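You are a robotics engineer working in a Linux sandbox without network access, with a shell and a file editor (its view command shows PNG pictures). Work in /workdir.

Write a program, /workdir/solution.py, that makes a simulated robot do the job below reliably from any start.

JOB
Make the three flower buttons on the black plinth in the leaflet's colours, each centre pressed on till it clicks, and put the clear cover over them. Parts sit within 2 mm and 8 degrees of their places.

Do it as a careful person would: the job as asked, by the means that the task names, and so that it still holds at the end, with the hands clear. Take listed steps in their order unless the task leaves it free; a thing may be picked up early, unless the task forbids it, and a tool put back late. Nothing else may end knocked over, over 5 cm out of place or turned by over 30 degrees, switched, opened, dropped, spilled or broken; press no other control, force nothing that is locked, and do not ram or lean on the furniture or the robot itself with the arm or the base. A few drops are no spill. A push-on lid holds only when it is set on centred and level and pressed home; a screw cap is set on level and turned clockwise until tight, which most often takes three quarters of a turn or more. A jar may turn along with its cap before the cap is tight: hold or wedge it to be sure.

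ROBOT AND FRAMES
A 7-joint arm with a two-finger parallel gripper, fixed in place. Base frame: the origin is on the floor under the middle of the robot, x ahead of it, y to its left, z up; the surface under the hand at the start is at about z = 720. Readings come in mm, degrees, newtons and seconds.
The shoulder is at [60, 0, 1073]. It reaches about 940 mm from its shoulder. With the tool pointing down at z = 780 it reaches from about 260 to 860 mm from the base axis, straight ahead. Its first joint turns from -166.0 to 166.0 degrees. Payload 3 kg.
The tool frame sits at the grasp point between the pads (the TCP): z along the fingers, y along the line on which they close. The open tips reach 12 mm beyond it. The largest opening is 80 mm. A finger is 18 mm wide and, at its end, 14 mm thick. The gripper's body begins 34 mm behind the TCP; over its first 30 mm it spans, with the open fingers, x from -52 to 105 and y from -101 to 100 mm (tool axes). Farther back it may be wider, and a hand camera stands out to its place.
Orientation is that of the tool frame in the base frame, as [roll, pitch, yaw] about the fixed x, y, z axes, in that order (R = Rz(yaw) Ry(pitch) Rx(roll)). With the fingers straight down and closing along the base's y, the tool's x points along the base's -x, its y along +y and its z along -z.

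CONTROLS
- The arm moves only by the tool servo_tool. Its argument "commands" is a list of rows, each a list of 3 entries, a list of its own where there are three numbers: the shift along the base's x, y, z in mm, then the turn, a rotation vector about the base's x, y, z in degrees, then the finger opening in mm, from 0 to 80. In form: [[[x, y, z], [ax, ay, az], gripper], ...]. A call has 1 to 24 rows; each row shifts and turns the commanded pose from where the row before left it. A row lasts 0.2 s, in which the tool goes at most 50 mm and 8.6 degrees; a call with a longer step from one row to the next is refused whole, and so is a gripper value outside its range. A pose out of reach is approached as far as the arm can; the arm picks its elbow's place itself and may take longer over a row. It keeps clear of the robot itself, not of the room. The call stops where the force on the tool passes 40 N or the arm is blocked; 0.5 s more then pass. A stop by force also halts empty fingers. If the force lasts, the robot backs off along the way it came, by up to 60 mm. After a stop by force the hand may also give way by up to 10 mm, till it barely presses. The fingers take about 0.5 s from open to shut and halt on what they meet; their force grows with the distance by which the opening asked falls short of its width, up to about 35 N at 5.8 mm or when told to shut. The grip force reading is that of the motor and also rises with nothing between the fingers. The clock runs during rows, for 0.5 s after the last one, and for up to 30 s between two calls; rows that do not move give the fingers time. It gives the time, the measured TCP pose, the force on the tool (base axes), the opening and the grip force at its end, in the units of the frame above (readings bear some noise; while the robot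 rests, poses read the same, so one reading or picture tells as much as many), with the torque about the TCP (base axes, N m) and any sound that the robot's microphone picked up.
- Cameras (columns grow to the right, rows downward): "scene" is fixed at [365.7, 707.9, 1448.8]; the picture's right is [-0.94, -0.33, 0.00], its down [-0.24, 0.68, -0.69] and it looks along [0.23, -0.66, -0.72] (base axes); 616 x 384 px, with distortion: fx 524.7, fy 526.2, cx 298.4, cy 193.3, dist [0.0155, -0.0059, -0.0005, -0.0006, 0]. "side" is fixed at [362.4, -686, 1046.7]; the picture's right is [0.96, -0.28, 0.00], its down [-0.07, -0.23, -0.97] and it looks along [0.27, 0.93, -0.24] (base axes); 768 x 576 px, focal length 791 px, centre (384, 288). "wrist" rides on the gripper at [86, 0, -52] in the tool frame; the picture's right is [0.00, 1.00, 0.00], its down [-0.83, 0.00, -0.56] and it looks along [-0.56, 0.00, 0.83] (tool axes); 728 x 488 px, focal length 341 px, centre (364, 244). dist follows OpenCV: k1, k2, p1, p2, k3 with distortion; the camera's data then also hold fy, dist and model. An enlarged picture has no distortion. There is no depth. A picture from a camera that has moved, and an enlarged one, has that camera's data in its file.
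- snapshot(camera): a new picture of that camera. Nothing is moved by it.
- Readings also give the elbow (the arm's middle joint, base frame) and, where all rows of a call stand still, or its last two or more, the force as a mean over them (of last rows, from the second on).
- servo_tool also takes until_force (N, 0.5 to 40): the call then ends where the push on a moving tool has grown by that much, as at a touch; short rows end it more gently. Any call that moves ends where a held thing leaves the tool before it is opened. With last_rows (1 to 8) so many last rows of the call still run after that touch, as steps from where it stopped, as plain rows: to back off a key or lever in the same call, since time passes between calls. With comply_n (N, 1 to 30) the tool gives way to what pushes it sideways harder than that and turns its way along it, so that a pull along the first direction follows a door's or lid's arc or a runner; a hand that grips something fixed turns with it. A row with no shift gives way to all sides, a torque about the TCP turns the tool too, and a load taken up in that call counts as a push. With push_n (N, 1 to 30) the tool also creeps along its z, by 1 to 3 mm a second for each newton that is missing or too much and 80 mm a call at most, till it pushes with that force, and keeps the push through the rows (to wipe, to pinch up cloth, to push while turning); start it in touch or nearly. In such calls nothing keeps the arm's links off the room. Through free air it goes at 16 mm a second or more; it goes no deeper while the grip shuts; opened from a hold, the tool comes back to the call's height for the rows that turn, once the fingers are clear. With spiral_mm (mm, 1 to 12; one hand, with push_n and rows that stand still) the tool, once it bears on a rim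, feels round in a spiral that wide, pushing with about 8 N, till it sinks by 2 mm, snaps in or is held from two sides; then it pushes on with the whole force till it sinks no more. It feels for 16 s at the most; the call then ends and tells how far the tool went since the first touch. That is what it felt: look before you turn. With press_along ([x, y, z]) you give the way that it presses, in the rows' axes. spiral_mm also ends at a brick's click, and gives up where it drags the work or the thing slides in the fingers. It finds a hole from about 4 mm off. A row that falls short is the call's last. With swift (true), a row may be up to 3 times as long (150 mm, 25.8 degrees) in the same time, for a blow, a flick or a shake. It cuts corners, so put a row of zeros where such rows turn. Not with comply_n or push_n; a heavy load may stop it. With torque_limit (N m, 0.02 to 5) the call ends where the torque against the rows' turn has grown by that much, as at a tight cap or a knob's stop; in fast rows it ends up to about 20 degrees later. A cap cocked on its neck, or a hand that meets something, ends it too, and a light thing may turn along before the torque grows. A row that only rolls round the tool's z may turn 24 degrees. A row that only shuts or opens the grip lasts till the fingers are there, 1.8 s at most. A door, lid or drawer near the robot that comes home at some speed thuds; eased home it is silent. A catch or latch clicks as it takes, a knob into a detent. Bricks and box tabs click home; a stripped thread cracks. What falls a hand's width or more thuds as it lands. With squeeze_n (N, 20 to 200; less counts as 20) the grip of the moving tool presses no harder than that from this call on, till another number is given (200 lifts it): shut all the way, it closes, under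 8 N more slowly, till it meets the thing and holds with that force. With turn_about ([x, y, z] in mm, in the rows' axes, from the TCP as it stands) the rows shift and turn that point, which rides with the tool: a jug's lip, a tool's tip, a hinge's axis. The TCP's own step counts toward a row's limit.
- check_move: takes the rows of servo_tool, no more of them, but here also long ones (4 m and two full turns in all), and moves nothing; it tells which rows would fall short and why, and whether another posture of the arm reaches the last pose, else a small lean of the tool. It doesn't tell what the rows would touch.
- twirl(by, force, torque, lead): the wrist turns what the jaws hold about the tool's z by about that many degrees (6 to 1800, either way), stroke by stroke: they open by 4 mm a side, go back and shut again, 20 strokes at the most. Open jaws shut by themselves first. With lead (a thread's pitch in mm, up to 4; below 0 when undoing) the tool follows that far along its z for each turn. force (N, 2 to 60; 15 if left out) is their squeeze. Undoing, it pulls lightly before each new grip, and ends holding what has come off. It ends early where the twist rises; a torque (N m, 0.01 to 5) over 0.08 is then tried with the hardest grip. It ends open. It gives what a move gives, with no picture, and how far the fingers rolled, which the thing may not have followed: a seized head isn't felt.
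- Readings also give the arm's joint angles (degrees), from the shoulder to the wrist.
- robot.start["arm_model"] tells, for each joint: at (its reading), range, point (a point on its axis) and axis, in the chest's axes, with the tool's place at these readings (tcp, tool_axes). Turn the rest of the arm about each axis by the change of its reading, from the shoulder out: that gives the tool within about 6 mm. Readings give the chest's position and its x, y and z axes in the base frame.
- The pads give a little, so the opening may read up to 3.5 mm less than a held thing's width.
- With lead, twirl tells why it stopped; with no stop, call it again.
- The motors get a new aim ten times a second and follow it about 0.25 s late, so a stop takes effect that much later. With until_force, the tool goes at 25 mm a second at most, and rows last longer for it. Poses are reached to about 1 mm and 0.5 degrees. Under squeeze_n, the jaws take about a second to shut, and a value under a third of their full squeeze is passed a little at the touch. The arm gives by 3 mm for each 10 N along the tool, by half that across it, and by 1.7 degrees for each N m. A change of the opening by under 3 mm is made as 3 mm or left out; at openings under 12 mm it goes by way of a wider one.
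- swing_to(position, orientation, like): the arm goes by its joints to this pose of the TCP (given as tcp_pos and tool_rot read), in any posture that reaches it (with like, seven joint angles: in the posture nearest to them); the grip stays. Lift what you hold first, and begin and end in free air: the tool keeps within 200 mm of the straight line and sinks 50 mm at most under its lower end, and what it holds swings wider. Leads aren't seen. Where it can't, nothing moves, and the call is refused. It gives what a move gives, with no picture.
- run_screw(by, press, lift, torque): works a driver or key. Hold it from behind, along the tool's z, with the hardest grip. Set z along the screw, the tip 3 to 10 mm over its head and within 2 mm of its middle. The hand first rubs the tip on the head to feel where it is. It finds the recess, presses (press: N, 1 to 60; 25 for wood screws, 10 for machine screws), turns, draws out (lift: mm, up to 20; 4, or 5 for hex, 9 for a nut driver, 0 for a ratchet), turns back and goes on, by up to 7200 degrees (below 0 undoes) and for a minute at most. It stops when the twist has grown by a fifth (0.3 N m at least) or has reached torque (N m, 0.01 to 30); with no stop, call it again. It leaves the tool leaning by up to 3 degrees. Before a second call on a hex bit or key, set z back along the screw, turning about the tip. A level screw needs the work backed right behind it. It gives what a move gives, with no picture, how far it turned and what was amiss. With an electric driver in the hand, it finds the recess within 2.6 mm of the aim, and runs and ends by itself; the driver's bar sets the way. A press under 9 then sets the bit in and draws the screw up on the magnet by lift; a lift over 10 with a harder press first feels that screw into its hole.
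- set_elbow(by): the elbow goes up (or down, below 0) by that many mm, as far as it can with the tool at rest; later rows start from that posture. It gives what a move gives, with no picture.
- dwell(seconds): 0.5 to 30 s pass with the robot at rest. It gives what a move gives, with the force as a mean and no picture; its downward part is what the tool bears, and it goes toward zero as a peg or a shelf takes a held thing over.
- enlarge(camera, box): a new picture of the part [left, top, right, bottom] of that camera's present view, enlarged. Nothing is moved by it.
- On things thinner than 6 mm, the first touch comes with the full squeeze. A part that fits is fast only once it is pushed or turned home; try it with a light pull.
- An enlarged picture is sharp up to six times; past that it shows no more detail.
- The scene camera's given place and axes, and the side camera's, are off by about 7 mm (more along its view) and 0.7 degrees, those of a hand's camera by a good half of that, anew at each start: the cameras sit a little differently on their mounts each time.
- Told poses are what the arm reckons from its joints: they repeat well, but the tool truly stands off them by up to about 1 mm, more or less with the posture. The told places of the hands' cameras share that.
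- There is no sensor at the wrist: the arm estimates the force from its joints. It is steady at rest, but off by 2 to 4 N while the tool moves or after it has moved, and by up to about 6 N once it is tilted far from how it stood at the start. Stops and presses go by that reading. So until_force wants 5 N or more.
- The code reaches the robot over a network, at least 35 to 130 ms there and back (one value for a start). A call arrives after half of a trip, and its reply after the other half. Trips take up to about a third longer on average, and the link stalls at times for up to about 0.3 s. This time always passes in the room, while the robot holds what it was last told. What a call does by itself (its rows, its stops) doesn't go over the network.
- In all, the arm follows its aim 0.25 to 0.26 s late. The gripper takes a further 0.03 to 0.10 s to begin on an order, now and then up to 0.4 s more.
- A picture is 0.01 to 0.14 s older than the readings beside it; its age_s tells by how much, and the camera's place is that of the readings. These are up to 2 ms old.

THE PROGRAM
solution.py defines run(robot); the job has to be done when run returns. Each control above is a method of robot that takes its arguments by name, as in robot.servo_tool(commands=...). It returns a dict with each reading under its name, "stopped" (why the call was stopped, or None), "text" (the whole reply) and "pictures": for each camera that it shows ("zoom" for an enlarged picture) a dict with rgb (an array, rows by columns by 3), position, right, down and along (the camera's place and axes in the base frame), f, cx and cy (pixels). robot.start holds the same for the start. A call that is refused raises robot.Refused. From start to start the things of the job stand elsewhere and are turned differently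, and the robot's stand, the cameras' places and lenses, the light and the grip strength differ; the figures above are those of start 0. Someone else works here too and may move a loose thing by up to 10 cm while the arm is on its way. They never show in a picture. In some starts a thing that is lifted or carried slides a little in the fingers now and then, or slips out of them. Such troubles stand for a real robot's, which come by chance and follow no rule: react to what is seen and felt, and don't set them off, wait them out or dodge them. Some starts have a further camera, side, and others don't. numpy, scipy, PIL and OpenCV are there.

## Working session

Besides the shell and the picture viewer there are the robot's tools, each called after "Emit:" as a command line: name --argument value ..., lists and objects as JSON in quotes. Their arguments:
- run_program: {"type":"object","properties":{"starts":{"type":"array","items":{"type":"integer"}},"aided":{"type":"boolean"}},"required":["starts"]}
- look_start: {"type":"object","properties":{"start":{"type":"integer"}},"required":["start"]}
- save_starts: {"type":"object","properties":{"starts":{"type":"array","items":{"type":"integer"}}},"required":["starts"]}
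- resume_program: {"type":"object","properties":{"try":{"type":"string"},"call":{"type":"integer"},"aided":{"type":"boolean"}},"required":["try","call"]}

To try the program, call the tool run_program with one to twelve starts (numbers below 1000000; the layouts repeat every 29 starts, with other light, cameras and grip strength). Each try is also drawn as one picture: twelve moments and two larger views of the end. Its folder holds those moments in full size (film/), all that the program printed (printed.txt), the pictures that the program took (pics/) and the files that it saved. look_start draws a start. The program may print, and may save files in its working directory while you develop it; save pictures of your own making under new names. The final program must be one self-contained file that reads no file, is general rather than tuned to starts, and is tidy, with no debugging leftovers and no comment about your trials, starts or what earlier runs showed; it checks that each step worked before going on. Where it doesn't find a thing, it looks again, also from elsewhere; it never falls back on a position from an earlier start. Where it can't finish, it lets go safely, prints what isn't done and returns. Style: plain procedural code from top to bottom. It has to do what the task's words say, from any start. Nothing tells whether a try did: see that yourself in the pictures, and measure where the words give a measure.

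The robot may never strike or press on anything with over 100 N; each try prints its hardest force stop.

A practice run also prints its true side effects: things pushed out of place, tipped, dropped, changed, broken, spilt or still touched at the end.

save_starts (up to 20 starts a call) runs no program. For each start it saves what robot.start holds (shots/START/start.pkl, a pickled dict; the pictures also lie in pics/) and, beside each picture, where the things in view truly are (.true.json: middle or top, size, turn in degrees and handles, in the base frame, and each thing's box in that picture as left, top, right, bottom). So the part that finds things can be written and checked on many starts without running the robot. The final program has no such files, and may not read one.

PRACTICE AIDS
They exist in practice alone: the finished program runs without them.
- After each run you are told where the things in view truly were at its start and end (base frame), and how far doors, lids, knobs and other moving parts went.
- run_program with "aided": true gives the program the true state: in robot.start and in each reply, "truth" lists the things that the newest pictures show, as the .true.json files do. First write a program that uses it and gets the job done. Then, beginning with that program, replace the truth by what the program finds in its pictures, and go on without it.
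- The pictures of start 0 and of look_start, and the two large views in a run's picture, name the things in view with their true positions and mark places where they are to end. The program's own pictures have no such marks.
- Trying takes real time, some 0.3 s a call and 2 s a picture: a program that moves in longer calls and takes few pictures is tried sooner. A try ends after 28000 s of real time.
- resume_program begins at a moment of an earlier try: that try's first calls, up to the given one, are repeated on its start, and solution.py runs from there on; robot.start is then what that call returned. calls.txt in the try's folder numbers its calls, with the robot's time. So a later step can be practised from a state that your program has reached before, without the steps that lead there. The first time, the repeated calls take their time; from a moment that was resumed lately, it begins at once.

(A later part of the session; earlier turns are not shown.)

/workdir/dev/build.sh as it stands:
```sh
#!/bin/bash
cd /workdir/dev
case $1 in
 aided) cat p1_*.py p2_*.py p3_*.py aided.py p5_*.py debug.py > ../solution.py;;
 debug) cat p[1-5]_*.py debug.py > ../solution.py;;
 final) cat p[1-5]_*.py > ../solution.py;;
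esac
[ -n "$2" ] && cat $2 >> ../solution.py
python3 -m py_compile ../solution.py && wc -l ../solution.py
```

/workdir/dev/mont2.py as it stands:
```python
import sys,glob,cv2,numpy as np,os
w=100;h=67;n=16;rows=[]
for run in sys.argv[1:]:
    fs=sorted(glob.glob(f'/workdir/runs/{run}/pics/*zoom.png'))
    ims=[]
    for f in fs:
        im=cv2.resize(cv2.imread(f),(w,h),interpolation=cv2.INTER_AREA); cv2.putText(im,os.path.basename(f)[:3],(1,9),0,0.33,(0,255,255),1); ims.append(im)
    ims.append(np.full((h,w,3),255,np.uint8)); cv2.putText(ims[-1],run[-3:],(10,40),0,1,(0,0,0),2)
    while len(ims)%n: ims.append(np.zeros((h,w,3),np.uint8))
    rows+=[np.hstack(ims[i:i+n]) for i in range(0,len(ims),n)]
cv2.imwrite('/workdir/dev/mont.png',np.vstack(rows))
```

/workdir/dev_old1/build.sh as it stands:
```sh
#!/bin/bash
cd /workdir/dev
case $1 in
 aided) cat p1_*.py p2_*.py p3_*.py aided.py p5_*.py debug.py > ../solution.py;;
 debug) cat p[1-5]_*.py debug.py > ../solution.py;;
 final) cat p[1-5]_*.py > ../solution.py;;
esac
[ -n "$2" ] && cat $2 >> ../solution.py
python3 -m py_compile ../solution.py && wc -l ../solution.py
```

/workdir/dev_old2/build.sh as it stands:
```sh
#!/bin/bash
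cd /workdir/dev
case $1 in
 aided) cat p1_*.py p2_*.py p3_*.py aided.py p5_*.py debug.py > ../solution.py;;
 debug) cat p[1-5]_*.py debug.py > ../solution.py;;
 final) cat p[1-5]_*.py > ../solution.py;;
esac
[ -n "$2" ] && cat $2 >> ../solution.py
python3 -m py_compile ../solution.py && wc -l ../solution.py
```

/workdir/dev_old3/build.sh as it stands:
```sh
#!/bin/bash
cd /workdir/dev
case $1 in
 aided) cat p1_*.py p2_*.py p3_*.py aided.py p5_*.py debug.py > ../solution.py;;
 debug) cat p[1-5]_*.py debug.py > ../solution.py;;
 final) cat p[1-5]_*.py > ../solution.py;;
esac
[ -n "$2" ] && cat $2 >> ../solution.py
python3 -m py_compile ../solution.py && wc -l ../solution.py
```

```bash
cd /workdir/dev; ./build.sh final; cmp ../solution.py final_065.py && echo identical; python3 - <<'E'
import ast,re
src=open('/workdir/solution.py').read(); t=ast.parse(src)
names=[]
for n in t.body:
    if isinstance(n,ast.FunctionDef): names.append(n.name)
    elif isinstance(n,ast.Assign): names+=[x.id for tg in n.targets for x in ast.walk(tg) if isinstance(x,ast.Name)]
    elif isinstance(n,(ast.Import,ast.ImportFrom)): names+=[a.asname or a.name for a in n.names]
print('unused',[n for n in names if len(re.findall(r'\b'+n+r'\b',src))<2], 'dups',{n for n in names if names.count(n)>1})
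E
grep -n -i -E "truth|debug|open\(|pickle|imwrite|imread|sleep|TODO|trial|earlier run|start [0-9]" ../solution.py; grep -n "print(" ../solution.py; tail -135 ../solution.py
```

```text
1915 ../solution.py
identical
unused [] dups set()
544:            trials = [pose] + [nudged(pose, 0.01 * row) for row in np.eye(6)]
545:            misses = np.array([np.concatenate([edge_misses(v, trial, e) for v, e in zip(views, edges)]) for trial in trials])
1912:        print("The robot refused a call:", refusal)
1915:        print("Not done:", "the cover" if kind == "cover" else f"button {seat + 1}: {kind}" + (f" {colour} ring" if colour else ""))
    """Turn a ring on its post the right way, or press a centre home where it sits: whether the part now sits right."""
    kind = thing["kind"]
    turned = turned_from(proper_pose(kind, seat), thing["pose"]) if kind in PETALS else 0.0
    if abs(turned) > 3.0:
        # Under a centre the other ring may turn along, so this one is turned no farther than need be.
        turn_ring(thing, views, 1.5 * np.sign(turned) * (seat in state["clicked"]) - turned)
        return False
    if kind == "centre":
        press_on(thing, seat)
        if seat not in state["clicked"]:
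            return False
    state["things"] = [other for other in state["things"] if other is not thing]
    return True


# ---------------------------------------------------------------- the job

def begin(robot):
    """Take stock of the robot, learn how its hand camera sits and survey the table."""
    wrist, scene = (robot.start["pictures"][camera] for camera in ("wrist", "scene"))
    state.clear()
    state.update({"robot": robot, "clicked": set(), "grip": 80.0, "load": NO_LOAD, "mount": np.eye(4), "leaflet": None, "sweeps": 0,
                  "built": [], "things": [], "misses": [], "blocked": [], "turned": [], "turns": {}, "first grips": {},
                  "heights": [TABLE + PLINTH_TOP], "plinth checked": False})
    note(robot.start)
    state["camera"] = inverse(state["tool"]) @ told_pose(wrist)
    state["lens"] = {"f": wrist["f"], "middle": np.array([wrist["cx"], wrist["cy"]]), "size": wrist["rgb"].shape[1::-1]}
    along = np.array(scene["along"])
    state["middle"] = scene["position"] + along * (TABLE - scene["position"][2]) / along[2]
    state.update({"corner": np.round(state["middle"][:2]) - MAP // 2, "plinth": shift(*state["middle"] + [0, 0, PLINTH_TOP])})
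    unwind(sweep_poses()[0])
    survey(calibrate())


def add_part(kind, colour, seat):
    """Do one step of the leaflet: whether it is done."""
    for _ in range(16):
        thing, views = locate(kind, colour) if check_plinth() else (None, [])
        if thing is None:
            return False
        if on_seat(thing, seat):
            if finish_on_seat(thing, views, seat):
                return True
        elif thing.pop("cramped", False) or kind == "cover" and tilt_of(thing["pose"]) > 27.0:
            drag_clear(thing)
        elif kind != "cover" and thing["pose"][2, 2] < 0.5:
            turn_over(thing, views)
        else:
            held = pick(thing, views)
            if held is not None:
                state["first grips"].setdefault(kind, state["tool"])
                if place(thing, held, seat):
                    return True
    return False


def cover_down():
    """Feel whether the cover is level and down. If an edge rests on the plinth's step, slide the cover that way till it drops."""
    thing = {"kind": "cover", "pose": proper_pose("cover", 1), "fallen": False}
    for _ in range(6):
        heights = []
        for spot in ([-55.0, 0, 0], [55.0, -14.0, 0], [55.0, 14.0, 0]):
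            heights.append(touch(thing, spot, 2.0))
            rise(HOVER)
        if max(heights) > 10.0:
            return False
        slopes = np.array([np.mean(heights[1:]) - heights[0], heights[2] - heights[1], 0.0])
        uphill = np.sign(slopes) * (abs(slopes) > 1.6)
        if not uphill.any():
            return np.mean(heights) < 3.5
        if touch(thing, [0, 0, 0], 2.0) < 10.0:
            move(shift(*5.0 * thing["pose"][:3, :3] @ uphill) @ state["tool"], step=2.5, push_n=6.0, press_along=[0.0, 0.0, -1.0])
        rise(HOVER)
    return False


def uncover():
    """Take the cover off again and put it where it was first taken from."""
    thing = {"kind": "cover", "colour": None, "pose": proper_pose("cover", 1), "fallen": False}
    state["built"].remove(("cover", 1))
    for _ in OTHER_SIDES:
        views = inspect(thing) or search(thing)
        held = pick(thing, views) if views else None
        if held is not None:
            rise(25.0, 4.0)
            set_down(thing, held, state["first grips"]["cover"] @ held)
            return


def flower_right(seat):
    """Check the rings and the centre on a seat. The step of one that no longer sits right is to be done again."""
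    travel(viewpoint(proper_pose("back", seat)[:3, 3], 85.0, 50.0), 80.0)
    if not see_plinth():
        return False
    for kind, colour, _ in [step for step in STEPS if step[2] == seat and step[0] not in ("back", "cover")]:
        if (kind, seat) in state["built"] and not sits_right(kind, colour, seat):
            state["built"].remove((kind, seat))
            return False
    return True


def build():
    """Do the leaflet's steps in their order, going back to any that has not held."""
    for _ in range(len(STEPS) + 10):
        if not check_plinth():
            return
        kind, colour, seat = steps_left()[0]
        if not all(flower_right(other) for other in {"centre": [seat], "cover": range(len(SEATS))}.get(kind, [])):
            continue
        if not add_part(kind, colour, seat):
            return
        state["built"].append((kind, seat))
        if kind == "cover":
            if cover_down() and (all(flower_right(other) for other in range(len(SEATS))) or not steps_left()):
                return
            uncover()


def withdraw():
    """Put down whatever is still held and take the hand clear."""
    if holding():
        lower(at_height(state["tool"], TABLE))
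        let_go()
    travel(viewpoint(520.0 * direction(bearing(state["tool"][:3, 3])), TABLE + 220.0, 0.0), 80.0)


def run(robot):
    try:
        begin(robot)
        build()
    except robot.Refused as refusal:
        print("The robot refused a call:", refusal)
    withdraw()
    for kind, colour, seat in steps_left():
        print("Not done:", "the cover" if kind == "cover" else f"button {seat + 1}: {kind}" + (f" {colour} ring" if colour else ""))
```

Emit:
run_program --starts '[159,160,161,162,163,164,165,166,167,168,169,170]' --aided false

```text
start 159: the program ran to its end; ended at 490 s after 352 calls; force stops 0; side effects: none; picture: runs/068_start159/film.png
truly, at the start (base frame, mm): sample plinth middle [548.0, 114.0, 733.0], turned 3.0 degrees; button back middle [658.0, -53.0, 730.0], turned 89.0 degrees; large orange petal ring middle [706.0, 363.0, 742.0], turned -128.0 degrees; small white petal ring middle [722.0, 262.0, 742.0], turned -97.0 degrees; button back middle [581.0, 16.0, 730.0], turned 133.0 degrees; large pink petal ring middle [765.0, 317.0, 742.0], turned -111.0 degrees; small yellow petal ring middle [605.0, 354.0, 742.0], turned -80.0 degrees; button back middle [729.0, 53.0, 730.0], turned -14.0 degrees; large green petal ring middle [648.0, 409.0, 742.0], turned -94.0 degrees; small red petal ring middle [664.0, 308.0, 742.0], turned -63.0 degrees; clear cover middle [852.0, 107.0, 737.0], turned -90.0 degrees; button centre middle [697.0, -76.0, 725.0], turned 164.0 degrees; button centre middle [739.0, 165.0, 725.0], turned -179.0 degrees; button centre middle [796.0, 90.0, 725.0], turned 145.0 degrees
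truly, at the end (base frame, mm): sample plinth middle [548.0, 113.0, 733.0], turned 3.0 degrees; button back middle [602.0, 116.0, 751.0], turned 106.0 degrees; large orange petal ring middle [492.0, 110.0, 751.0], turned -141.0 degrees; small white petal ring middle [492.0, 110.0, 754.0], turned -105.0 degrees; button back middle [493.0, 110.0, 751.0], turned 138.0 degrees; large pink petal ring middle [546.0, 113.0, 751.0], turned -141.0 degrees; small yellow petal ring middle [547.0, 113.0, 754.0], turned -105.0 degrees; button back middle [547.0, 114.0, 751.0], turned -53.0 degrees; large green petal ring middle [601.0, 115.0, 751.0], turned -140.0 degrees; small red petal ring middle [602.0, 115.0, 754.0], turned -104.0 degrees; clear cover middle [547.0, 113.0, 757.0], turned -177.0 degrees; button centre middle [602.0, 116.0, 761.0], turned -175.0 degrees; button centre middle [547.0, 114.0, 761.0], turned 177.0 degrees; button centre middle [493.0, 110.0, 761.0], turned 151.0 degrees; parts rail middle [706.0, 4.0, 729.0], turned 1.0 degrees; green sieve middle [630.0, -157.0, 734.0], turned -81.0 degrees

start 160: the program ran to its end; ended at 1413 s after 618 calls; force stops 3, the hardest at 40 N; side effects: none; picture: runs/068_start160/film.png
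truly, at the start (base frame, mm): sample plinth middle [709.0, -8.0, 733.0], turned -93.0 degrees; button back middle [840.0, 18.0, 730.0], turned -171.0 degrees; large orange petal ring middle [734.0, 237.0, 742.0], turned -83.0 degrees; small white petal ring middle [818.0, 177.0, 742.0], turned -52.0 degrees; button back middle [809.0, -193.0, 730.0], turned -170.0 degrees; large pink petal ring middle [809.0, 246.0, 742.0], turned -66.0 degrees; small yellow petal ring middle [669.0, 159.0, 742.0], turned -35.0 degrees; button back middle [856.0, -102.0, 730.0], turned 114.0 degrees; large green petal ring middle [661.0, 228.0, 742.0], turned -49.0 degrees; small red petal ring middle [744.0, 168.0, 742.0], turned -18.0 degrees; clear cover middle [540.0, -29.0, 737.0], turned -77.0 degrees; button centre middle [466.0, -103.0, 725.0], turned -65.0 degrees; button centre middle [628.0, -194.0, 725.0], turned -65.0 degrees; button centre middle [549.0, -182.0, 725.0], turned -46.0 degrees; peg board middle [738.0, 204.0, 733.0], turned -83.0 degrees
truly, at the end (base frame, mm): sample plinth middle [709.0, -8.0, 733.0], turned -93.0 degrees; button back middle [705.0, -62.0, 751.0], turned -173.0 degrees; large orange petal ring middle [710.0, 116.0, 721.0], turned 33.0 degrees; small white petal ring middle [711.0, 49.0, 748.0], turned 159.0 degrees; button back middle [709.0, -8.0, 751.0], turned -141.0 degrees; large pink petal ring middle [710.0, -8.0, 751.0], turned -22.0 degrees; small yellow petal ring middle [664.0, 156.0, 732.0], turned -23.0 degrees; button back middle [709.0, 119.0, 729.0], turned -147.0 degrees; large green petal ring middle [706.0, -62.0, 751.0], turned 52.0 degrees; small red petal ring middle [738.0, 171.0, 742.0], turned -10.0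 degrees; clear cover middle [540.0, -29.0, 737.0], turned -77.0 degrees; button centre middle [466.0, -103.0, 725.0], turned -65.0 degrees; button centre middle [628.0, -194.0, 725.0], turned -65.0 degrees; button centre middle [549.0, -182.0, 725.0], turned -46.0 degrees; peg board middle [730.0, 206.0, 733.0], turned -78.0 degrees; parts rail middle [715.0, -145.0, 729.0], turned 0.0 degrees
Not done: button 2: small yellow ring
Not done: button 3: small red ring
Not done: button 1: centre
Not done: button 2: centre
Not done: button 3: centre
Not done: the cover

start 161: the program ran to its end; ended at 564 s after 380 calls; force stops 0; side effects: none; picture: runs/068_start161/film.png
truly, at the start (base frame, mm): sample plinth middle [676.0, 74.0, 733.0], turned -95.0 degrees; button back middle [825.0, -225.0, 730.0], turned -102.0 degrees; large orange petal ring middle [706.0, 314.0, 742.0], turned -102.0 degrees; small white petal ring middle [765.0, 230.0, 742.0], turned -71.0 degrees; button back middle [648.0, -136.0, 730.0], turned -114.0 degrees; large pink petal ring middle [780.0, 298.0, 742.0], turned -85.0 degrees; small yellow petal ring middle [619.0, 262.0, 742.0], turned -54.0 degrees; button back middle [596.0, 12.0, 730.0], turned 173.0 degrees; large green petal ring middle [634.0, 330.0, 742.0], turned -68.0 degrees; small red petal ring middle [692.0, 246.0, 742.0], turned -37.0 degrees; clear cover middle [798.0, 90.0, 737.0], turned -108.0 degrees; button centre middle [810.0, -153.0, 725.0], turned -136.0 degrees; button centre middle [845.0, -73.0, 725.0], turned -50.0 degrees; button centre middle [650.0, -179.0, 725.0], turned -102.0 degrees; parts rail middle [715.0, -95.0, 729.0], turned 0.0 degrees; peg board middle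 [699.0, 282.0, 733.0], turned -102.0 degrees
truly, at the end (base frame, mm): sample plinth middle [675.0, 74.0, 733.0], turned -95.0 degrees; button back middle [670.0, 19.0, 751.0], turned -85.0 degrees; large orange petal ring middle [680.0, 128.0, 751.0], turned -97.0 degrees; small white petal ring middle [682.0, 129.0, 754.0], turned 11.0 degrees; button back middle [681.0, 129.0, 751.0], turned -32.0 degrees; large pink petal ring middle [675.0, 74.0, 751.0], turned -95.0 degrees; small yellow petal ring middle [676.0, 75.0, 754.0], turned 13.0 degrees; button back middle [675.0, 74.0, 751.0], turned 177.0 degrees; large green petal ring middle [671.0, 19.0, 751.0], turned -24.0 degrees; small red petal ring middle [671.0, 20.0, 754.0], turned 13.0 degrees; clear cover middle [675.0, 75.0, 757.0], turned -95.0 degrees; button centre middle [681.0, 129.0, 761.0], turned -102.0 degrees; button centre middle [675.0, 74.0, 761.0], turned -35.0 degrees; button centre middle [670.0, 19.0, 761.0], turned -40.0 degrees; parts rail middle [715.0, -95.0, 729.0], turned 0.0 degrees; green sieve middle [630.0, -257.0, 734.0], turned -81.0 degrees

start 162: the program ran to its end; ended at 449 s after 341 calls; force stops 0; side effects: none; picture: runs/068_start162/film.png
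truly, at the start (base frame, mm): sample plinth middle [580.0, 144.0, 733.0], turned 44.0 degrees; button back middle [635.0, -38.0, 730.0], turned -121.0 degrees; large orange petal ring middle [585.0, 395.0, 742.0], turned -106.0 degrees; small white petal ring middle [638.0, 308.0, 742.0], turned -75.0 degrees; button back middle [797.0, -108.0, 730.0], turned -18.0 degrees; large pink petal ring middle [657.0, 375.0, 742.0], turned -89.0 degrees; small yellow petal ring middle [494.0, 349.0, 742.0], turned -58.0 degrees; button back middle [782.0, 32.0, 730.0], turned 141.0 degrees; large green petal ring middle [513.0, 416.0, 742.0], turned -72.0 degrees; small red petal ring middle [566.0, 329.0, 742.0], turned -41.0 degrees; clear cover middle [746.0, 232.0, 737.0], turned -91.0 degrees; button centre middle [709.0, -39.0, 725.0], turned -39.0 degrees; button centre middle [408.0, 62.0, 725.0], turned -53.0 degrees; button centre middle [537.0, -60.0, 725.0], turned 174.0 degrees; peg board middle [576.0, 364.0, 733.0], turned -106.0 degrees; parts rail middle [665.0, 5.0, 729.0], turned 0.0 degrees
truly, at the end (base frame, mm): sample plinth middle [580.0, 144.0, 733.0], turned 44.0 degrees; button back middle [540.0, 106.0, 751.0], turned -176.0 degrees; large orange petal ring middle [540.0, 105.0, 751.0], turned -100.0 degrees; small white petal ring middle [540.0, 105.0, 754.0], turned -64.0 degrees; button back middle [619.0, 182.0, 751.0], turned 7.0 degrees; large pink petal ring middle [579.0, 143.0, 751.0], turned -100.0 degrees; small yellow petal ring middle [580.0, 143.0, 754.0], turned -64.0 degrees; button back middle [579.0, 143.0, 751.0], turned 157.0 degrees; large green petal ring middle [619.0, 181.0, 751.0], turned -100.0 degrees; small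 red petal ring middle [619.0, 181.0, 754.0], turned -64.0 degrees; clear cover middle [579.0, 143.0, 757.0], turned -136.0 degrees; button centre middle [619.0, 182.0, 761.0], turned 59.0 degrees; button centre middle [540.0, 106.0, 761.0], turned -49.0 degrees; button centre middle [579.0, 143.0, 761.0], turned -163.0 degrees; parts rail middle [665.0, 5.0, 729.0], turned 0.0 degrees; peg board middle [575.0, 366.0, 733.0], turned -106.0 degrees

start 163: the program ran to its end; ended at 730 s after 528 calls; force stops 0; side effects: none; picture: runs/068_start163/film.png
truly, at the start (base frame, mm): sample plinth middle [624.0, 68.0, 733.0], turned -177.0 degrees; button back middle [901.0, -160.0, 730.0], turned 118.0 degrees; large orange petal ring middle [725.0, 225.0, 742.0], turned -89.0 degrees; small white petal ring middle [802.0, 157.0, 742.0], turned -58.0 degrees; button back middle [909.0, -108.0, 730.0], turned 62.0 degrees; large pink petal ring middle [801.0, 227.0, 742.0], turned -72.0 degrees; small yellow petal ring middle [652.0, 155.0, 742.0], turned -41.0 degrees; button back middle [775.0, 67.0, 730.0], turned -34.0 degrees; large green petal ring middle [651.0, 224.0, 742.0], turned -55.0 degrees; small red petal ring middle [727.0, 156.0, 742.0], turned -24.0 degrees; clear cover middle [870.0, 24.0, 737.0], turned -90.0 degrees; button centre middle [749.0, -89.0, 725.0], turned 22.0 degrees; button centre middle [800.0, -60.0, 725.0], turned 81.0 degrees; button centre middle [736.0, -18.0, 725.0], turned -115.0 degrees; parts rail middle [765.0, -145.0, 729.0], turned 0.0 degrees; peg board middle [726.0, 193.0, 733.0], turned -89.0 degrees
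truly, at the end (base frame, mm): sample plinth middle [623.0, 69.0, 733.0], turned -178.0 degrees; button back middle [568.0, 66.0, 751.0], turned 151.0 degrees; large orange petal ring middle [678.0, 71.0, 751.0], turned -108.0 degrees; small white petal ring middle [678.0, 71.0, 754.0], turned -72.0 degrees; button back middle [678.0, 72.0, 751.0], turned 84.0 degrees; large pink petal ring middle [622.0, 68.0, 751.0], turned -106.0 degrees; small yellow petal ring middle [623.0, 68.0, 754.0], turned -70.0 degrees; button back middle [623.0, 69.0, 751.0], turned -26.0 degrees; large green petal ring middle [568.0, 65.0, 751.0], turned -106.0 degrees; small red petal ring middle [569.0, 65.0, 754.0], turned -70.0 degrees; clear cover middle [622.0, 70.0, 757.0], turned -178.0 degrees; button centre middle [678.0, 72.0, 761.0], turned 19.0 degrees; button centre middle [623.0, 69.0, 761.0], turned 82.0 degrees; button centre middle [568.0, 66.0, 761.0], turned -107.0 degrees; peg board middle [725.0, 194.0, 733.0], turned -90.0 degrees; parts rail middle [765.0, -145.0, 729.0], turned 0.0 degrees

start 164: the program ran to its end; ended at 471 s after 369 calls; force stops 0; side effects: none; picture: runs/068_start164/film.png
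truly, at the start (base frame, mm): sample plinth middle [524.0, 186.0, 733.0], turned 177.0 degrees; button back middle [513.0, 34.0, 730.0], turned 47.0 degrees; large orange petal ring middle [595.0, 470.0, 742.0], turned -111.0 degrees; small white petal ring middle [641.0, 378.0, 742.0], turned -80.0 degrees; button back middle [554.0, 99.0, 730.0], turned -156.0 degrees; large pink petal ring middle [665.0, 444.0, 742.0], turned -94.0 degrees; small yellow petal ring middle [501.0, 431.0, 742.0], turned -63.0 degrees; button back middle [511.0, 270.0, 730.0], turned 58.0 degrees; large green petal ring middle [525.0, 496.0, 742.0], turned -77.0 degrees; small red petal ring middle [571.0, 405.0, 742.0], turned -46.0 degrees; clear cover middle [770.0, 210.0, 737.0], turned -92.0 degrees; button centre middle [807.0, 19.0, 725.0], turned 147.0 degrees; button centre middle [672.0, 149.0, 725.0], turned 79.0 degrees; button centre middle [705.0, -10.0, 725.0], turned 165.0 degrees
truly, at the end (base frame, mm): sample plinth middle [524.0, 186.0, 733.0], turned 177.0 degrees; button back middle [524.0, 186.0, 751.0], turned 53.0 degrees; large orange petal ring middle [578.0, 182.0, 751.0], turned -110.0 degrees; small white petal ring middle [578.0, 182.0, 754.0], turned -146.0 degrees; button back middle [470.0, 189.0, 751.0], turned -142.0 degrees; large pink petal ring middle [523.0, 185.0, 751.0], turned -110.0 degrees; small yellow petal ring middle [524.0, 185.0, 754.0], turned -74.0 degrees; button back middle [579.0, 183.0, 751.0], turned 45.0 degrees; large green petal ring middle [469.0, 187.0, 751.0], turned -111.0 degrees; small red petal ring middle [470.0, 188.0, 754.0], turned -74.0 degrees; clear cover middle [524.0, 186.0, 757.0], turned 178.0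 degrees; button centre middle [579.0, 183.0, 761.0], turned 168.0 degrees; button centre middle [524.0, 186.0, 761.0], turned 85.0 degrees; button centre middle [470.0, 189.0, 761.0], turned -179.0 degrees; parts rail middle [665.0, 55.0, 729.0], turned 0.0 degrees; peg board middle [583.0, 439.0, 733.0], turned -111.0 degrees

start 165: the program ran to its end; ended at 474 s after 365 calls; force stops 0; side effects: none; picture: runs/068_start165/film.png
truly, at the start (base frame, mm): sample plinth middle [583.0, 53.0, 733.0], turned -178.0 degrees; button back middle [632.0, -26.0, 730.0], turned 116.0 degrees; large orange petal ring middle [673.0, 320.0, 742.0], turned -110.0 degrees; small white petal ring middle [720.0, 228.0, 742.0], turned -79.0 degrees; button back middle [773.0, -74.0, 730.0], turned -170.0 degrees; large pink petal ring middle [744.0, 293.0, 742.0], turned -93.0 degrees; small yellow petal ring middle [579.0, 281.0, 742.0], turned -62.0 degrees; button back middle [787.0, -178.0, 730.0], turned -41.0 degrees; large green petal ring middle [604.0, 346.0, 742.0], turned -76.0 degrees; small red petal ring middle [650.0, 254.0, 742.0], turned -45.0 degrees; clear cover middle [765.0, 83.0, 737.0], turned -85.0 degrees; button centre middle [598.0, -18.0, 725.0], turned -125.0 degrees; button centre middle [807.0, -62.0, 725.0], turned -13.0 degrees; button centre middle [547.0, -18.0, 725.0], turned -66.0 degrees
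truly, at the end (base frame, mm): sample plinth middle [583.0, 53.0, 733.0], turned -178.0 degrees; button back middle [638.0, 56.0, 751.0], turned 128.0 degrees; large orange petal ring middle [637.0, 55.0, 751.0], turned -105.0 degrees; small white petal ring middle [638.0, 55.0, 754.0], turned -69.0 degrees; button back middle [583.0, 54.0, 751.0], turned -156.0 degrees; large pink petal ring middle [582.0, 53.0, 751.0], turned -105.0 degrees; small yellow petal ring middle [584.0, 53.0, 754.0], turned -69.0 degrees; button back middle [528.0, 51.0, 751.0], turned -19.0 degrees; large green petal ring middle [527.0, 50.0, 751.0], turned -106.0 degrees; small red petal ring middle [528.0, 50.0, 754.0], turned -70.0 degrees; clear cover middle [582.0, 54.0, 757.0], turned -178.0 degrees; button centre middle [638.0, 56.0, 761.0], turned -77.0 degrees; button centre middle [528.0, 51.0, 761.0], turned -5.0 degrees; button centre middle [583.0, 54.0, 761.0], turned -7.0 degrees; parts rail middle [665.0, -95.0, 729.0], turned 0.0 degrees; peg board middle [662.0, 289.0, 733.0], turned -110.0 degrees

start 166: the program ran to its end; ended at 448 s after 348 calls; force stops 0; side effects: none; picture: runs/068_start166/film.png
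truly, at the start (base frame, mm): sample plinth middle [586.0, 225.0, 733.0], turned 173.0 degrees; button back middle [525.0, 314.0, 730.0], turned -139.0 degrees; large orange petal ring middle [677.0, 421.0, 742.0], turned -88.0 degrees; small white petal ring middle [755.0, 354.0, 742.0], turned -57.0 degrees; button back middle [778.0, -31.0, 730.0], turned 21.0 degrees; large pink petal ring middle [752.0, 423.0, 742.0], turned -71.0 degrees; small yellow petal ring middle [605.0, 348.0, 742.0], turned -40.0 degrees; button back middle [706.0, -77.0, 730.0], turned 165.0 degrees; large green petal ring middle [603.0, 418.0, 742.0], turned -54.0 degrees; small red petal ring middle [680.0, 351.0, 742.0], turned -23.0 degrees; clear cover middle [761.0, 131.0, 737.0], turned -90.0 degrees; button centre middle [600.0, 99.0, 725.0], turned -47.0 degrees; button centre middle [695.0, 100.0, 725.0], turned 29.0 degrees; button centre middle [526.0, -52.0, 725.0], turned 123.0 degrees; peg board middle [678.0, 388.0, 733.0], turned -88.0 degrees; parts rail middle [665.0, 5.0, 729.0], turned 0.0 degrees
truly, at the end (base frame, mm): sample plinth middle [587.0, 225.0, 733.0], turned 173.0 degrees; button back middle [642.0, 218.0, 751.0], turned -148.0 degrees; large orange petal ring middle [641.0, 216.0, 751.0], turned -115.0 degrees; small white petal ring middle [642.0, 216.0, 754.0], turned -79.0 degrees; button back middle [532.0, 232.0, 751.0], turned 52.0 degrees; large pink petal ring middle [587.0, 223.0, 751.0], turned -115.0 degrees; small yellow petal ring middle [587.0, 223.0, 754.0], turned -79.0 degrees; button back middle [587.0, 225.0, 751.0], turned -165.0 degrees; large green petal ring middle [531.0, 230.0, 751.0], turned -116.0 degrees; small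 red petal ring middle [532.0, 231.0, 754.0], turned -81.0 degrees; clear cover middle [587.0, 224.0, 757.0], turned 173.0 degrees; button centre middle [532.0, 232.0, 761.0], turned -35.0 degrees; button centre middle [642.0, 218.0, 761.0], turned 38.0 degrees; button centre middle [587.0, 225.0, 761.0], turned 152.0 degrees; peg board middle [678.0, 388.0, 733.0], turned -88.0 degrees; parts rail middle [665.0, 5.0, 729.0], turned 0.0 degrees

start 167: the program ran to its end; ended at 474 s after 348 calls; force stops 0; side effects: none; picture: runs/068_start167/film.png
truly, at the start (base frame, mm): sample plinth middle [705.0, 39.0, 733.0], turned 90.0 degrees; button back middle [563.0, 210.0, 730.0], turned -160.0 degrees; large orange petal ring middle [741.0, 329.0, 742.0], turned -102.0 degrees; small white petal ring middle [801.0, 245.0, 742.0], turned -71.0 degrees; button back middle [610.0, -158.0, 730.0], turned 9.0 degrees; large pink petal ring middle [815.0, 314.0, 742.0], turned -85.0 degrees; small yellow petal ring middle [654.0, 276.0, 742.0], turned -54.0 degrees; button back middle [805.0, -147.0, 730.0], turned -67.0 degrees; large green petal ring middle [668.0, 344.0, 742.0], turned -68.0 degrees; small red petal ring middle [728.0, 261.0, 742.0], turned -37.0 degrees; clear cover middle [798.0, 81.0, 737.0], turned -90.0 degrees; button centre middle [576.0, 12.0, 725.0], turned 48.0 degrees; button centre middle [850.0, -99.0, 725.0], turned -138.0 degrees; button centre middle [550.0, -63.0, 725.0], turned 152.0 degrees; green sieve middle [630.0, -257.0, 734.0], turned -81.0 degrees
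truly, at the end (base frame, mm): sample plinth middle [705.0, 39.0, 733.0], turned 90.0 degrees; button back middle [704.0, -16.0, 751.0], turned 178.0 degrees; large orange petal ring middle [703.0, -15.0, 751.0], turned 162.0 degrees; small white petal ring middle [703.0, -15.0, 754.0], turned -162.0 degrees; button back middle [706.0, 39.0, 751.0], turned 28.0 degrees; large pink petal ring middle [707.0, 40.0, 751.0], turned 18.0 degrees; small yellow petal ring middle [707.0, 39.0, 754.0], turned -18.0 degrees; button back middle [706.0, 95.0, 751.0], turned -13.0 degrees; large green petal ring middle [707.0, 96.0, 751.0], turned 19.0 degrees; small red petal ring middle [706.0, 95.0, 754.0], turned -20.0 degrees; clear cover middle [706.0, 38.0, 757.0], turned -91.0 degrees; button centre middle [705.0, 95.0, 761.0], turned 60.0 degrees; button centre middle [704.0, -16.0, 761.0], turned -128.0 degrees; button centre middle [706.0, 39.0, 761.0], turned 156.0 degrees; parts rail middle [715.0, -95.0, 729.0], turned 0.0 degrees; peg board middle [734.0, 297.0, 733.0], turned -102.0 degrees

start 168: the program ran to its end; ended at 997 s after 528 calls; force stops 0; side effects: none; picture: runs/068_start168/film.png
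truly, at the start (base frame, mm): sample plinth middle [552.0, -1.0, 733.0], turned 173.0 degrees; button back middle [765.0, -138.0, 730.0], turned 33.0 degrees; large orange petal ring middle [634.0, 320.0, 742.0], turned -78.0 degrees; small white petal ring middle [722.0, 268.0, 742.0], turned -47.0 degrees; button back middle [635.0, -126.0, 730.0], turned -172.0 degrees; large pink petal ring middle [708.0, 336.0, 742.0], turned -61.0 degrees; small yellow petal ring middle [576.0, 237.0, 742.0], turned -30.0 degrees; button back middle [584.0, -159.0, 730.0], turned -177.0 degrees; large green petal ring middle [561.0, 305.0, 742.0], turned -44.0 degrees; small red petal ring middle [649.0, 253.0, 742.0], turned -13.0 degrees; clear cover middle [780.0, 27.0, 737.0], turned -88.0 degrees; button centre middle [541.0, 102.0, 725.0], turned -130.0 degrees; button centre middle [702.0, 133.0, 725.0], turned 73.0 degrees; button centre middle [704.0, 9.0, 725.0], turned 100.0 degrees; peg board middle [641.0, 288.0, 733.0], turned -78.0 degrees
truly, at the end (base frame, mm): sample plinth middle [552.0, -1.0, 733.0], turned 173.0 degrees; button back middle [552.0, 0.0, 751.0], turned 41.0 degrees; large orange petal ring middle [607.0, -8.0, 751.0], turned -116.0 degrees; small white petal ring middle [608.0, -8.0, 754.0], turned -79.0 degrees; button back middle [498.0, 6.0, 751.0], turned -75.0 degrees; large pink petal ring middle [552.0, -1.0, 751.0], turned -115.0 degrees; small yellow petal ring middle [552.0, -1.0, 754.0], turned -79.0 degrees; button back middle [607.0, -7.0, 751.0], turned -163.0 degrees; large green petal ring middle [497.0, 6.0, 751.0], turned -115.0 degrees; small red petal ring middle [497.0, 7.0, 754.0], turned 137.0 degrees; clear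 cover middle [552.0, 0.0, 757.0], turned 173.0 degrees; button centre middle [498.0, 6.0, 761.0], turned -158.0 degrees; button centre middle [607.0, -7.0, 761.0], turned 62.0 degrees; button centre middle [552.0, 0.0, 761.0], turned 103.0 degrees; parts rail middle [665.0, -95.0, 729.0], turned 0.0 degrees; green sieve middle [580.0, -257.0, 734.0], turned -81.0 degrees

start 169: the program ran to its end; ended at 464 s after 362 calls; force stops 0; side effects: none; picture: runs/068_start169/film.png
truly, at the start (base frame, mm): sample plinth middle [704.0, 219.0, 733.0], turned -92.0 degrees; button back middle [807.0, 0.0, 730.0], turned -144.0 degrees; large orange petal ring middle [650.0, 463.0, 742.0], turned -87.0 degrees; small white petal ring middle [728.0, 397.0, 742.0], turned -56.0 degrees; button back middle [618.0, 210.0, 730.0], turned -19.0 degrees; large pink petal ring middle [725.0, 467.0, 742.0], turned -70.0 degrees; small yellow petal ring middle [579.0, 390.0, 742.0], turned -39.0 degrees; button back middle [552.0, 66.0, 730.0], turned 136.0 degrees; large green petal ring middle [575.0, 459.0, 742.0], turned -53.0 degrees; small red petal ring middle [654.0, 394.0, 742.0], turned -22.0 degrees; clear cover middle [825.0, 284.0, 737.0], turned -96.0 degrees; button centre middle [627.0, 306.0, 725.0], turned 174.0 degrees; button centre middle [785.0, 148.0, 725.0], turned 179.0 degrees; button centre middle [546.0, 23.0, 725.0], turned 148.0 degrees
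truly, at the end (base frame, mm): sample plinth middle [704.0, 219.0, 733.0], turned -92.0 degrees; button back middle [702.0, 164.0, 751.0], turned -138.0 degrees; large orange petal ring middle [705.0, 273.0, 751.0], turned -93.0 degrees; small white petal ring middle [707.0, 274.0, 754.0], turned 15.0 degrees; button back middle [705.0, 219.0, 751.0], turned -26.0 degrees; large pink petal ring middle [706.0, 218.0, 751.0], turned -20.0 degrees; small yellow petal ring middle [706.0, 219.0, 754.0], turned 16.0 degrees; button back middle [706.0, 274.0, 751.0], turned 155.0 degrees; large green petal ring middle [703.0, 163.0, 751.0], turned -21.0 degrees; small red petal ring middle [703.0, 164.0, 754.0], turned 15.0 degrees; clear cover middle [705.0, 218.0, 757.0], turned -92.0 degrees; button centre middle [705.0, 219.0, 761.0], turned 162.0 degrees; button centre middle [706.0, 274.0, 761.0], turned -165.0 degrees; button centre middle [702.0, 164.0, 761.0], turned 135.0 degrees; parts rail middle [715.0, 55.0, 729.0], turned 0.0 degrees; green sieve middle [630.0, -107.0, 734.0], turned -81.0 degrees

start 170: the program ran to its end; ended at 557 s after 389 calls; force stops 0; side effects: none; picture: runs/068_start170/film.png
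truly, at the start (base frame, mm): sample plinth middle [677.0, 105.0, 733.0], turned -87.0 degrees; button back middle [525.0, -19.0, 730.0], turned 145.0 degrees; large orange petal ring middle [680.0, 377.0, 742.0], turned -61.0 degrees; small white petal ring middle [780.0, 353.0, 742.0], turned -30.0 degrees; button back middle [722.0, -119.0, 730.0], turned -10.0 degrees; large pink petal ring middle [746.0, 414.0, 742.0], turned -44.0 degrees; small yellow petal ring middle [650.0, 280.0, 742.0], turned -13.0 degrees; button back middle [605.0, -94.0, 730.0], turned -115.0 degrees; large green petal ring middle [615.0, 341.0, 742.0], turned -27.0 degrees; small red petal ring middle [715.0, 317.0, 742.0], turned 4.0 degrees; clear cover middle [790.0, 99.0, 737.0], turned -82.0 degrees; button centre middle [801.0, -181.0, 725.0], turned -34.0 degrees; button centre middle [587.0, 53.0, 725.0], turned 87.0 degrees; button centre middle [676.0, -119.0, 725.0], turned 14.0 degrees
truly, at the end (base frame, mm): sample plinth middle [677.0, 105.0, 733.0], turned -87.0 degrees; button back middle [674.0, 160.0, 751.0], turned 156.0 degrees; large orange petal ring middle [674.0, 159.0, 751.0], turned -88.0 degrees; small white petal ring middle [675.0, 160.0, 754.0], turned 20.0 degrees; button back middle [680.0, 50.0, 751.0], turned 9.0 degrees; large pink petal ring middle [676.0, 105.0, 751.0], turned -158.0 degrees; small yellow petal ring middle [678.0, 106.0, 754.0], turned 21.0 degrees; button back middle [677.0, 106.0, 751.0], turned -113.0 degrees; large green petal ring middle [681.0, 50.0, 751.0], turned 59.0 degrees; small red petal ring middle [681.0, 50.0, 754.0], turned 22.0 degrees; clear cover middle [678.0, 104.0, 757.0], turned 93.0 degrees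; button centre middle [674.0, 160.0, 761.0], turned -3.0 degrees; button centre middle [677.0, 106.0, 761.0], turned 90.0 degrees; button centre middle [680.0, 50.0, 761.0], turned 33.0 degrees; parts rail middle [665.0, -45.0, 729.0], turned 0.0 degrees; green sieve middle [580.0, -207.0, 734.0], turned -81.0 degrees
```

```bash
cd /workdir; python3 dev/mont2.py 068_start160; python3 - <<'E'
for s in (160,163,168):
    L=[l.split() for l in open(f'/workdir/runs/068_start{s}/calls.txt')]
    t=[float(l[1]) for l in L]
    print(s,len(L),[(i+1,round(t[i]-t[i-1])) for i in range(1,len(t)) if t[i]-t[i-1]>6.5])
E
```

```text
160 618 [(14, 28), (178, 21), (185, 8), (228, 10), (238, 22), (245, 9), (283, 22), (290, 8), (307, 23), (314, 8), (331, 22), (338, 9), (355, 23), (362, 8), (379, 21), (386, 8), (387, 7), (397, 18), (421, 19), (428, 8), (444, 17), (468, 16), (475, 7), (488, 15), (506, 18), (513, 7), (529, 18), (536, 8), (552, 18), (577, 16), (600, 16)]
163 528 [(14, 27), (337, 13), (344, 8), (356, 12), (363, 9), (374, 12), (381, 9)]
168 528 [(14, 26), (199, 20), (206, 8), (222, 20), (229, 9), (241, 21), (248, 8), (275, 20), (282, 8), (304, 22), (311, 9), (455, 20), (462, 24), (481, 20), (488, 22)]
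```

View /workdir/dev/mont.png

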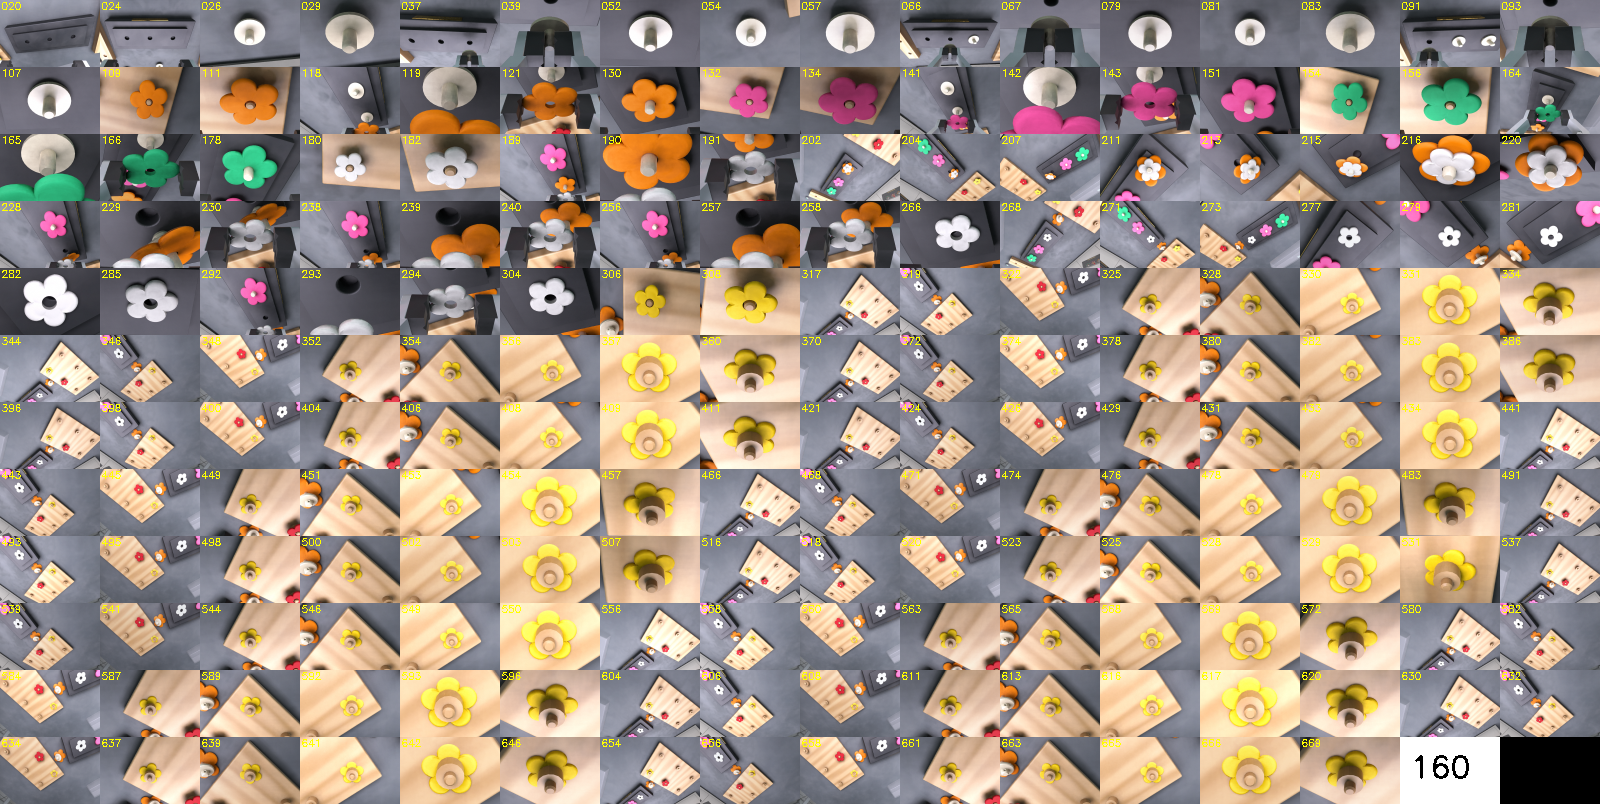

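```bash
cd /workdir; python3 - <<'E'
import cv2,numpy as np,glob
ids=[189,190,191,202,204,211,213,215,216,220,229,230,306,308,317,325,331,334]
ims=[]
for i in ids:
    f=glob.glob(f'/workdir/runs/068_start160/pics/{i:03d}_*.png')[0]
    im=cv2.resize(cv2.imread(f),(266,178),interpolation=cv2.INTER_AREA); cv2.putText(im,str(i),(3,14),0,0.5,(0,255,255),1); ims.append(im)
cv2.imwrite('dev/mont.png',np.vstack([np.hstack(ims[i:i+6]) for i in range(0,18,6)]))
E
awk '($1>=158 && $1<=200) || ($1>=258 && $1<=283) {printf "%s:%s:%s ", $1,$2,substr($4,1,4)}' runs/068_start160/calls.txt
```

```text
158:229.4:serv 159:230.4:serv 160:233.4:serv 161:233.4:enla 162:234.1:enla 163:234.3:enla 164:235.5:serv 165:236.5:serv 166:237.5:serv 167:238.5:serv 168:239.8:serv 169:241.4:serv 170:242.8:serv 171:244.2:serv 172:248.8:serv 173:248.9:enla 174:252.9:serv 175:253.0:enla 176:257.0:serv 177:257.1:enla 178:278.2:serv 179:280.0:serv 180:280.1:enla 181:284.1:serv 182:284.2:enla 183:288.2:serv 184:288.3:enla 185:296.8:enla 186:302.4:serv 187:303.6:serv 188:303.7:enla 189:304.8:serv 190:307.4:serv 191:308.8:serv 192:310.0:serv 193:310.8:serv 194:314.8:serv 195:314.9:enla 196:315.6:enla 197:315.8:enla 198:316.9:serv 199:318.0:serv 200:319.6:serv 258:437.5:serv 259:438.5:serv 260:439.5:serv 261:440.5:serv 262:442.9:serv 263:444.3:serv 264:446.1:serv 265:446.2:enla 266:449.2:serv 267:449.3:enla 268:451.1:serv 269:451.2:enla 270:452.3:serv 271:454.9:serv 272:456.3:serv 273:457.5:serv 274:458.4:serv 275:459.8:serv 276:461.2:serv 277:464.2:serv 278:464.3:enla 279:468.3:serv 280:468.4:enla 281:472.4:serv 282:472.4:enla 283:494.5:serv 
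```

View /workdir/dev/mont.png

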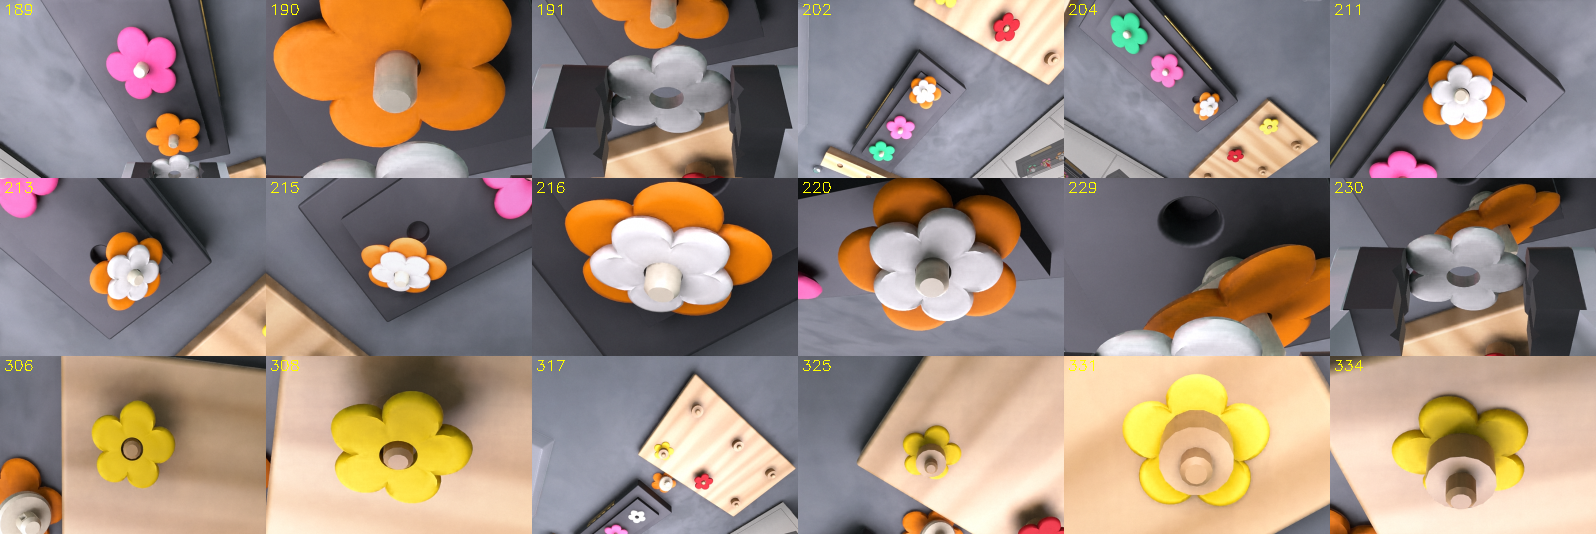

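```bash
cd /workdir; cat > dev/probe.py <<'E'
def run(robot):
    s=robot.start
    print(' | '.join(l for l in s["text"].split("\n") if l.split(":")[0] not in ("moment","joint angles","elbow","chest position","chest axes") and not l.startswith("joints allow"))[:700])
    T={}
    for c in ("scene","wrist"):
        for t in robot.snapshot(camera=c).get("truth",[]):
            if any(k in t["name"] for k in ("white","orange p","yellow","back")): T[(t["name"],tuple(t["centre"]))]=(t.get("yaw"),t.get("tilt"))
    print(T)
E
cp dev/probe.py solution.py; grep -n "^def lower" -A22 dev/p*.py | cut -d- -f3-; grep -n "^def note" -A30 dev/p[1-5]*.py | cut -d- -f3-;  grep -n "^def let_go" -A12 dev/p[1-5]*.py | cut -d- -f3-
```

```text
dev/p3_motion.py:137:def lower(target, step=2.0, force=6.0):
    """Go down to the target, the last bit slowly, and stop at a touch: how far above it the tool ends."""
    way = difference(state["tool"], target)
    length = max(np.linalg.norm(way[:3]), 1.0)
    marks = np.r_[np.linspace(0.0, max(length - 4.0, 0.0), int(length / step) + 1), np.linspace(max(length - 4.0, 0.0), length, 5)]
    servo([way * part / length for part in np.diff(marks) if part > 0.0], until_force=force)
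    return state["tool"][2, 3] - target[2, 3]


def set_grip(opening):
    """Open or shut the fingers. Tips that rub on the table can stop them once."""
    state["grip"] = float(np.clip(opening, 0.0, 80.0))
    return servo([STILL] * 3) or servo([STILL] * 3)


def travel(target, opening=None):
    """Rise over the things, go across, keeping off the leaflet, and come down on the target: whether it got there."""
    if not holding():
        straighten()
    here, hand = state["tool"], np.vstack([BODY_POINTS, [0, 0, TIP], state["load"]])
    lowest = min(apply(pose, hand)[:, 2].min() - pose[2, 3] for pose in (here, target))
    height = max(TABLE + 62.0 - lowest, min(here[2, 3], target[2, 3]))
    start, end = (at_height(pose, max(pose[2, 3], height)) for pose in (here, target))
dev/p3_motion.py:82:def note(reply):
    """Keep a reply's readings, where a load was lost and which centres were heard to snap on or pop off; True unless stopped."""
    tool = shift(*reply["tcp_pos"])
    tool[:3, :3] = Rotation.from_euler("xyz", reply["tool_rot"], degrees=True).as_matrix()
    state.update(tool=tool, opening=reply["opening"], force=np.array(reply["ft_force"], float), joints=reply["joint angles"])
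    if holding() and (reply["opening"] < state["width"] - 5.5 or "left the tool" in (reply.get("stopped") or "")):
        state.update(dropped=apply(tool, state["load"]).mean(0), load=NO_LOAD)
    for sound in re.findall(r"\b(?:snap|click|pop)", " ".join(line for line in reply["text"].splitlines() if line.startswith("heard"))):
        seat = {min(range(len(SEATS)), key=lambda seat: apart(tool, proper_pose("centre", seat)))}
        state["clicked"] = state["clicked"] - seat if sound == "pop" else state["clicked"] | seat
    return not reply.get("stopped")


def rows_of(changes):
    return [[[float(v) for v in change[:3]], [float(v) for v in change[3:]], float(state["grip"])] for change in changes]


def servo(changes, **options):
    """Send rows of (shift, turn); False if they were stopped."""
    rows = rows_of(changes)
    return all(note(state["robot"].servo_tool(commands=rows[first:first + 24], **options)) for first in range(0, len(rows), 24))


def poses_between(start, end, step, turn_step=7.5):
    (heading, lean), (last_heading, last_lean) = tool_angles(start), tool_angles(end)
    way = end[:3, 3] - start[:3, 3]
    angle = np.hypot(last_heading - heading, np.linalg.norm(last_lean - lean))
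    count = int(np.ceil(max(np.linalg.norm(way) / step, angle / turn_step, 1.0)))
    return [tool_pose(start[:3, 3] + t * way, heading + t * (last_heading - heading), lean + t * (last_lean - lean))
            for t in np.arange(1, count + 1) / count]

dev/p5_job.py:244:def let_go():
    state["load"] = NO_LOAD
    set_grip(state["width"] + 7.0)


def grasp(thing, views, aim, width):
    """Shut the fingers on the thing, in the tool pose that aim gives for it: its pose in the tool frame, or None."""
    kind, closing = thing["kind"], aim(thing)[:3, 1]
    above = shift(*HOVER * unit([0, 0, 1.0] - closing[2] * closing))
    if not travel(above @ aim(thing), width + GRIPS[kind][1]):
        state["blocked"].append(aim(thing))
        return None
    close_views = look_at(kind, thing["pose"])
```

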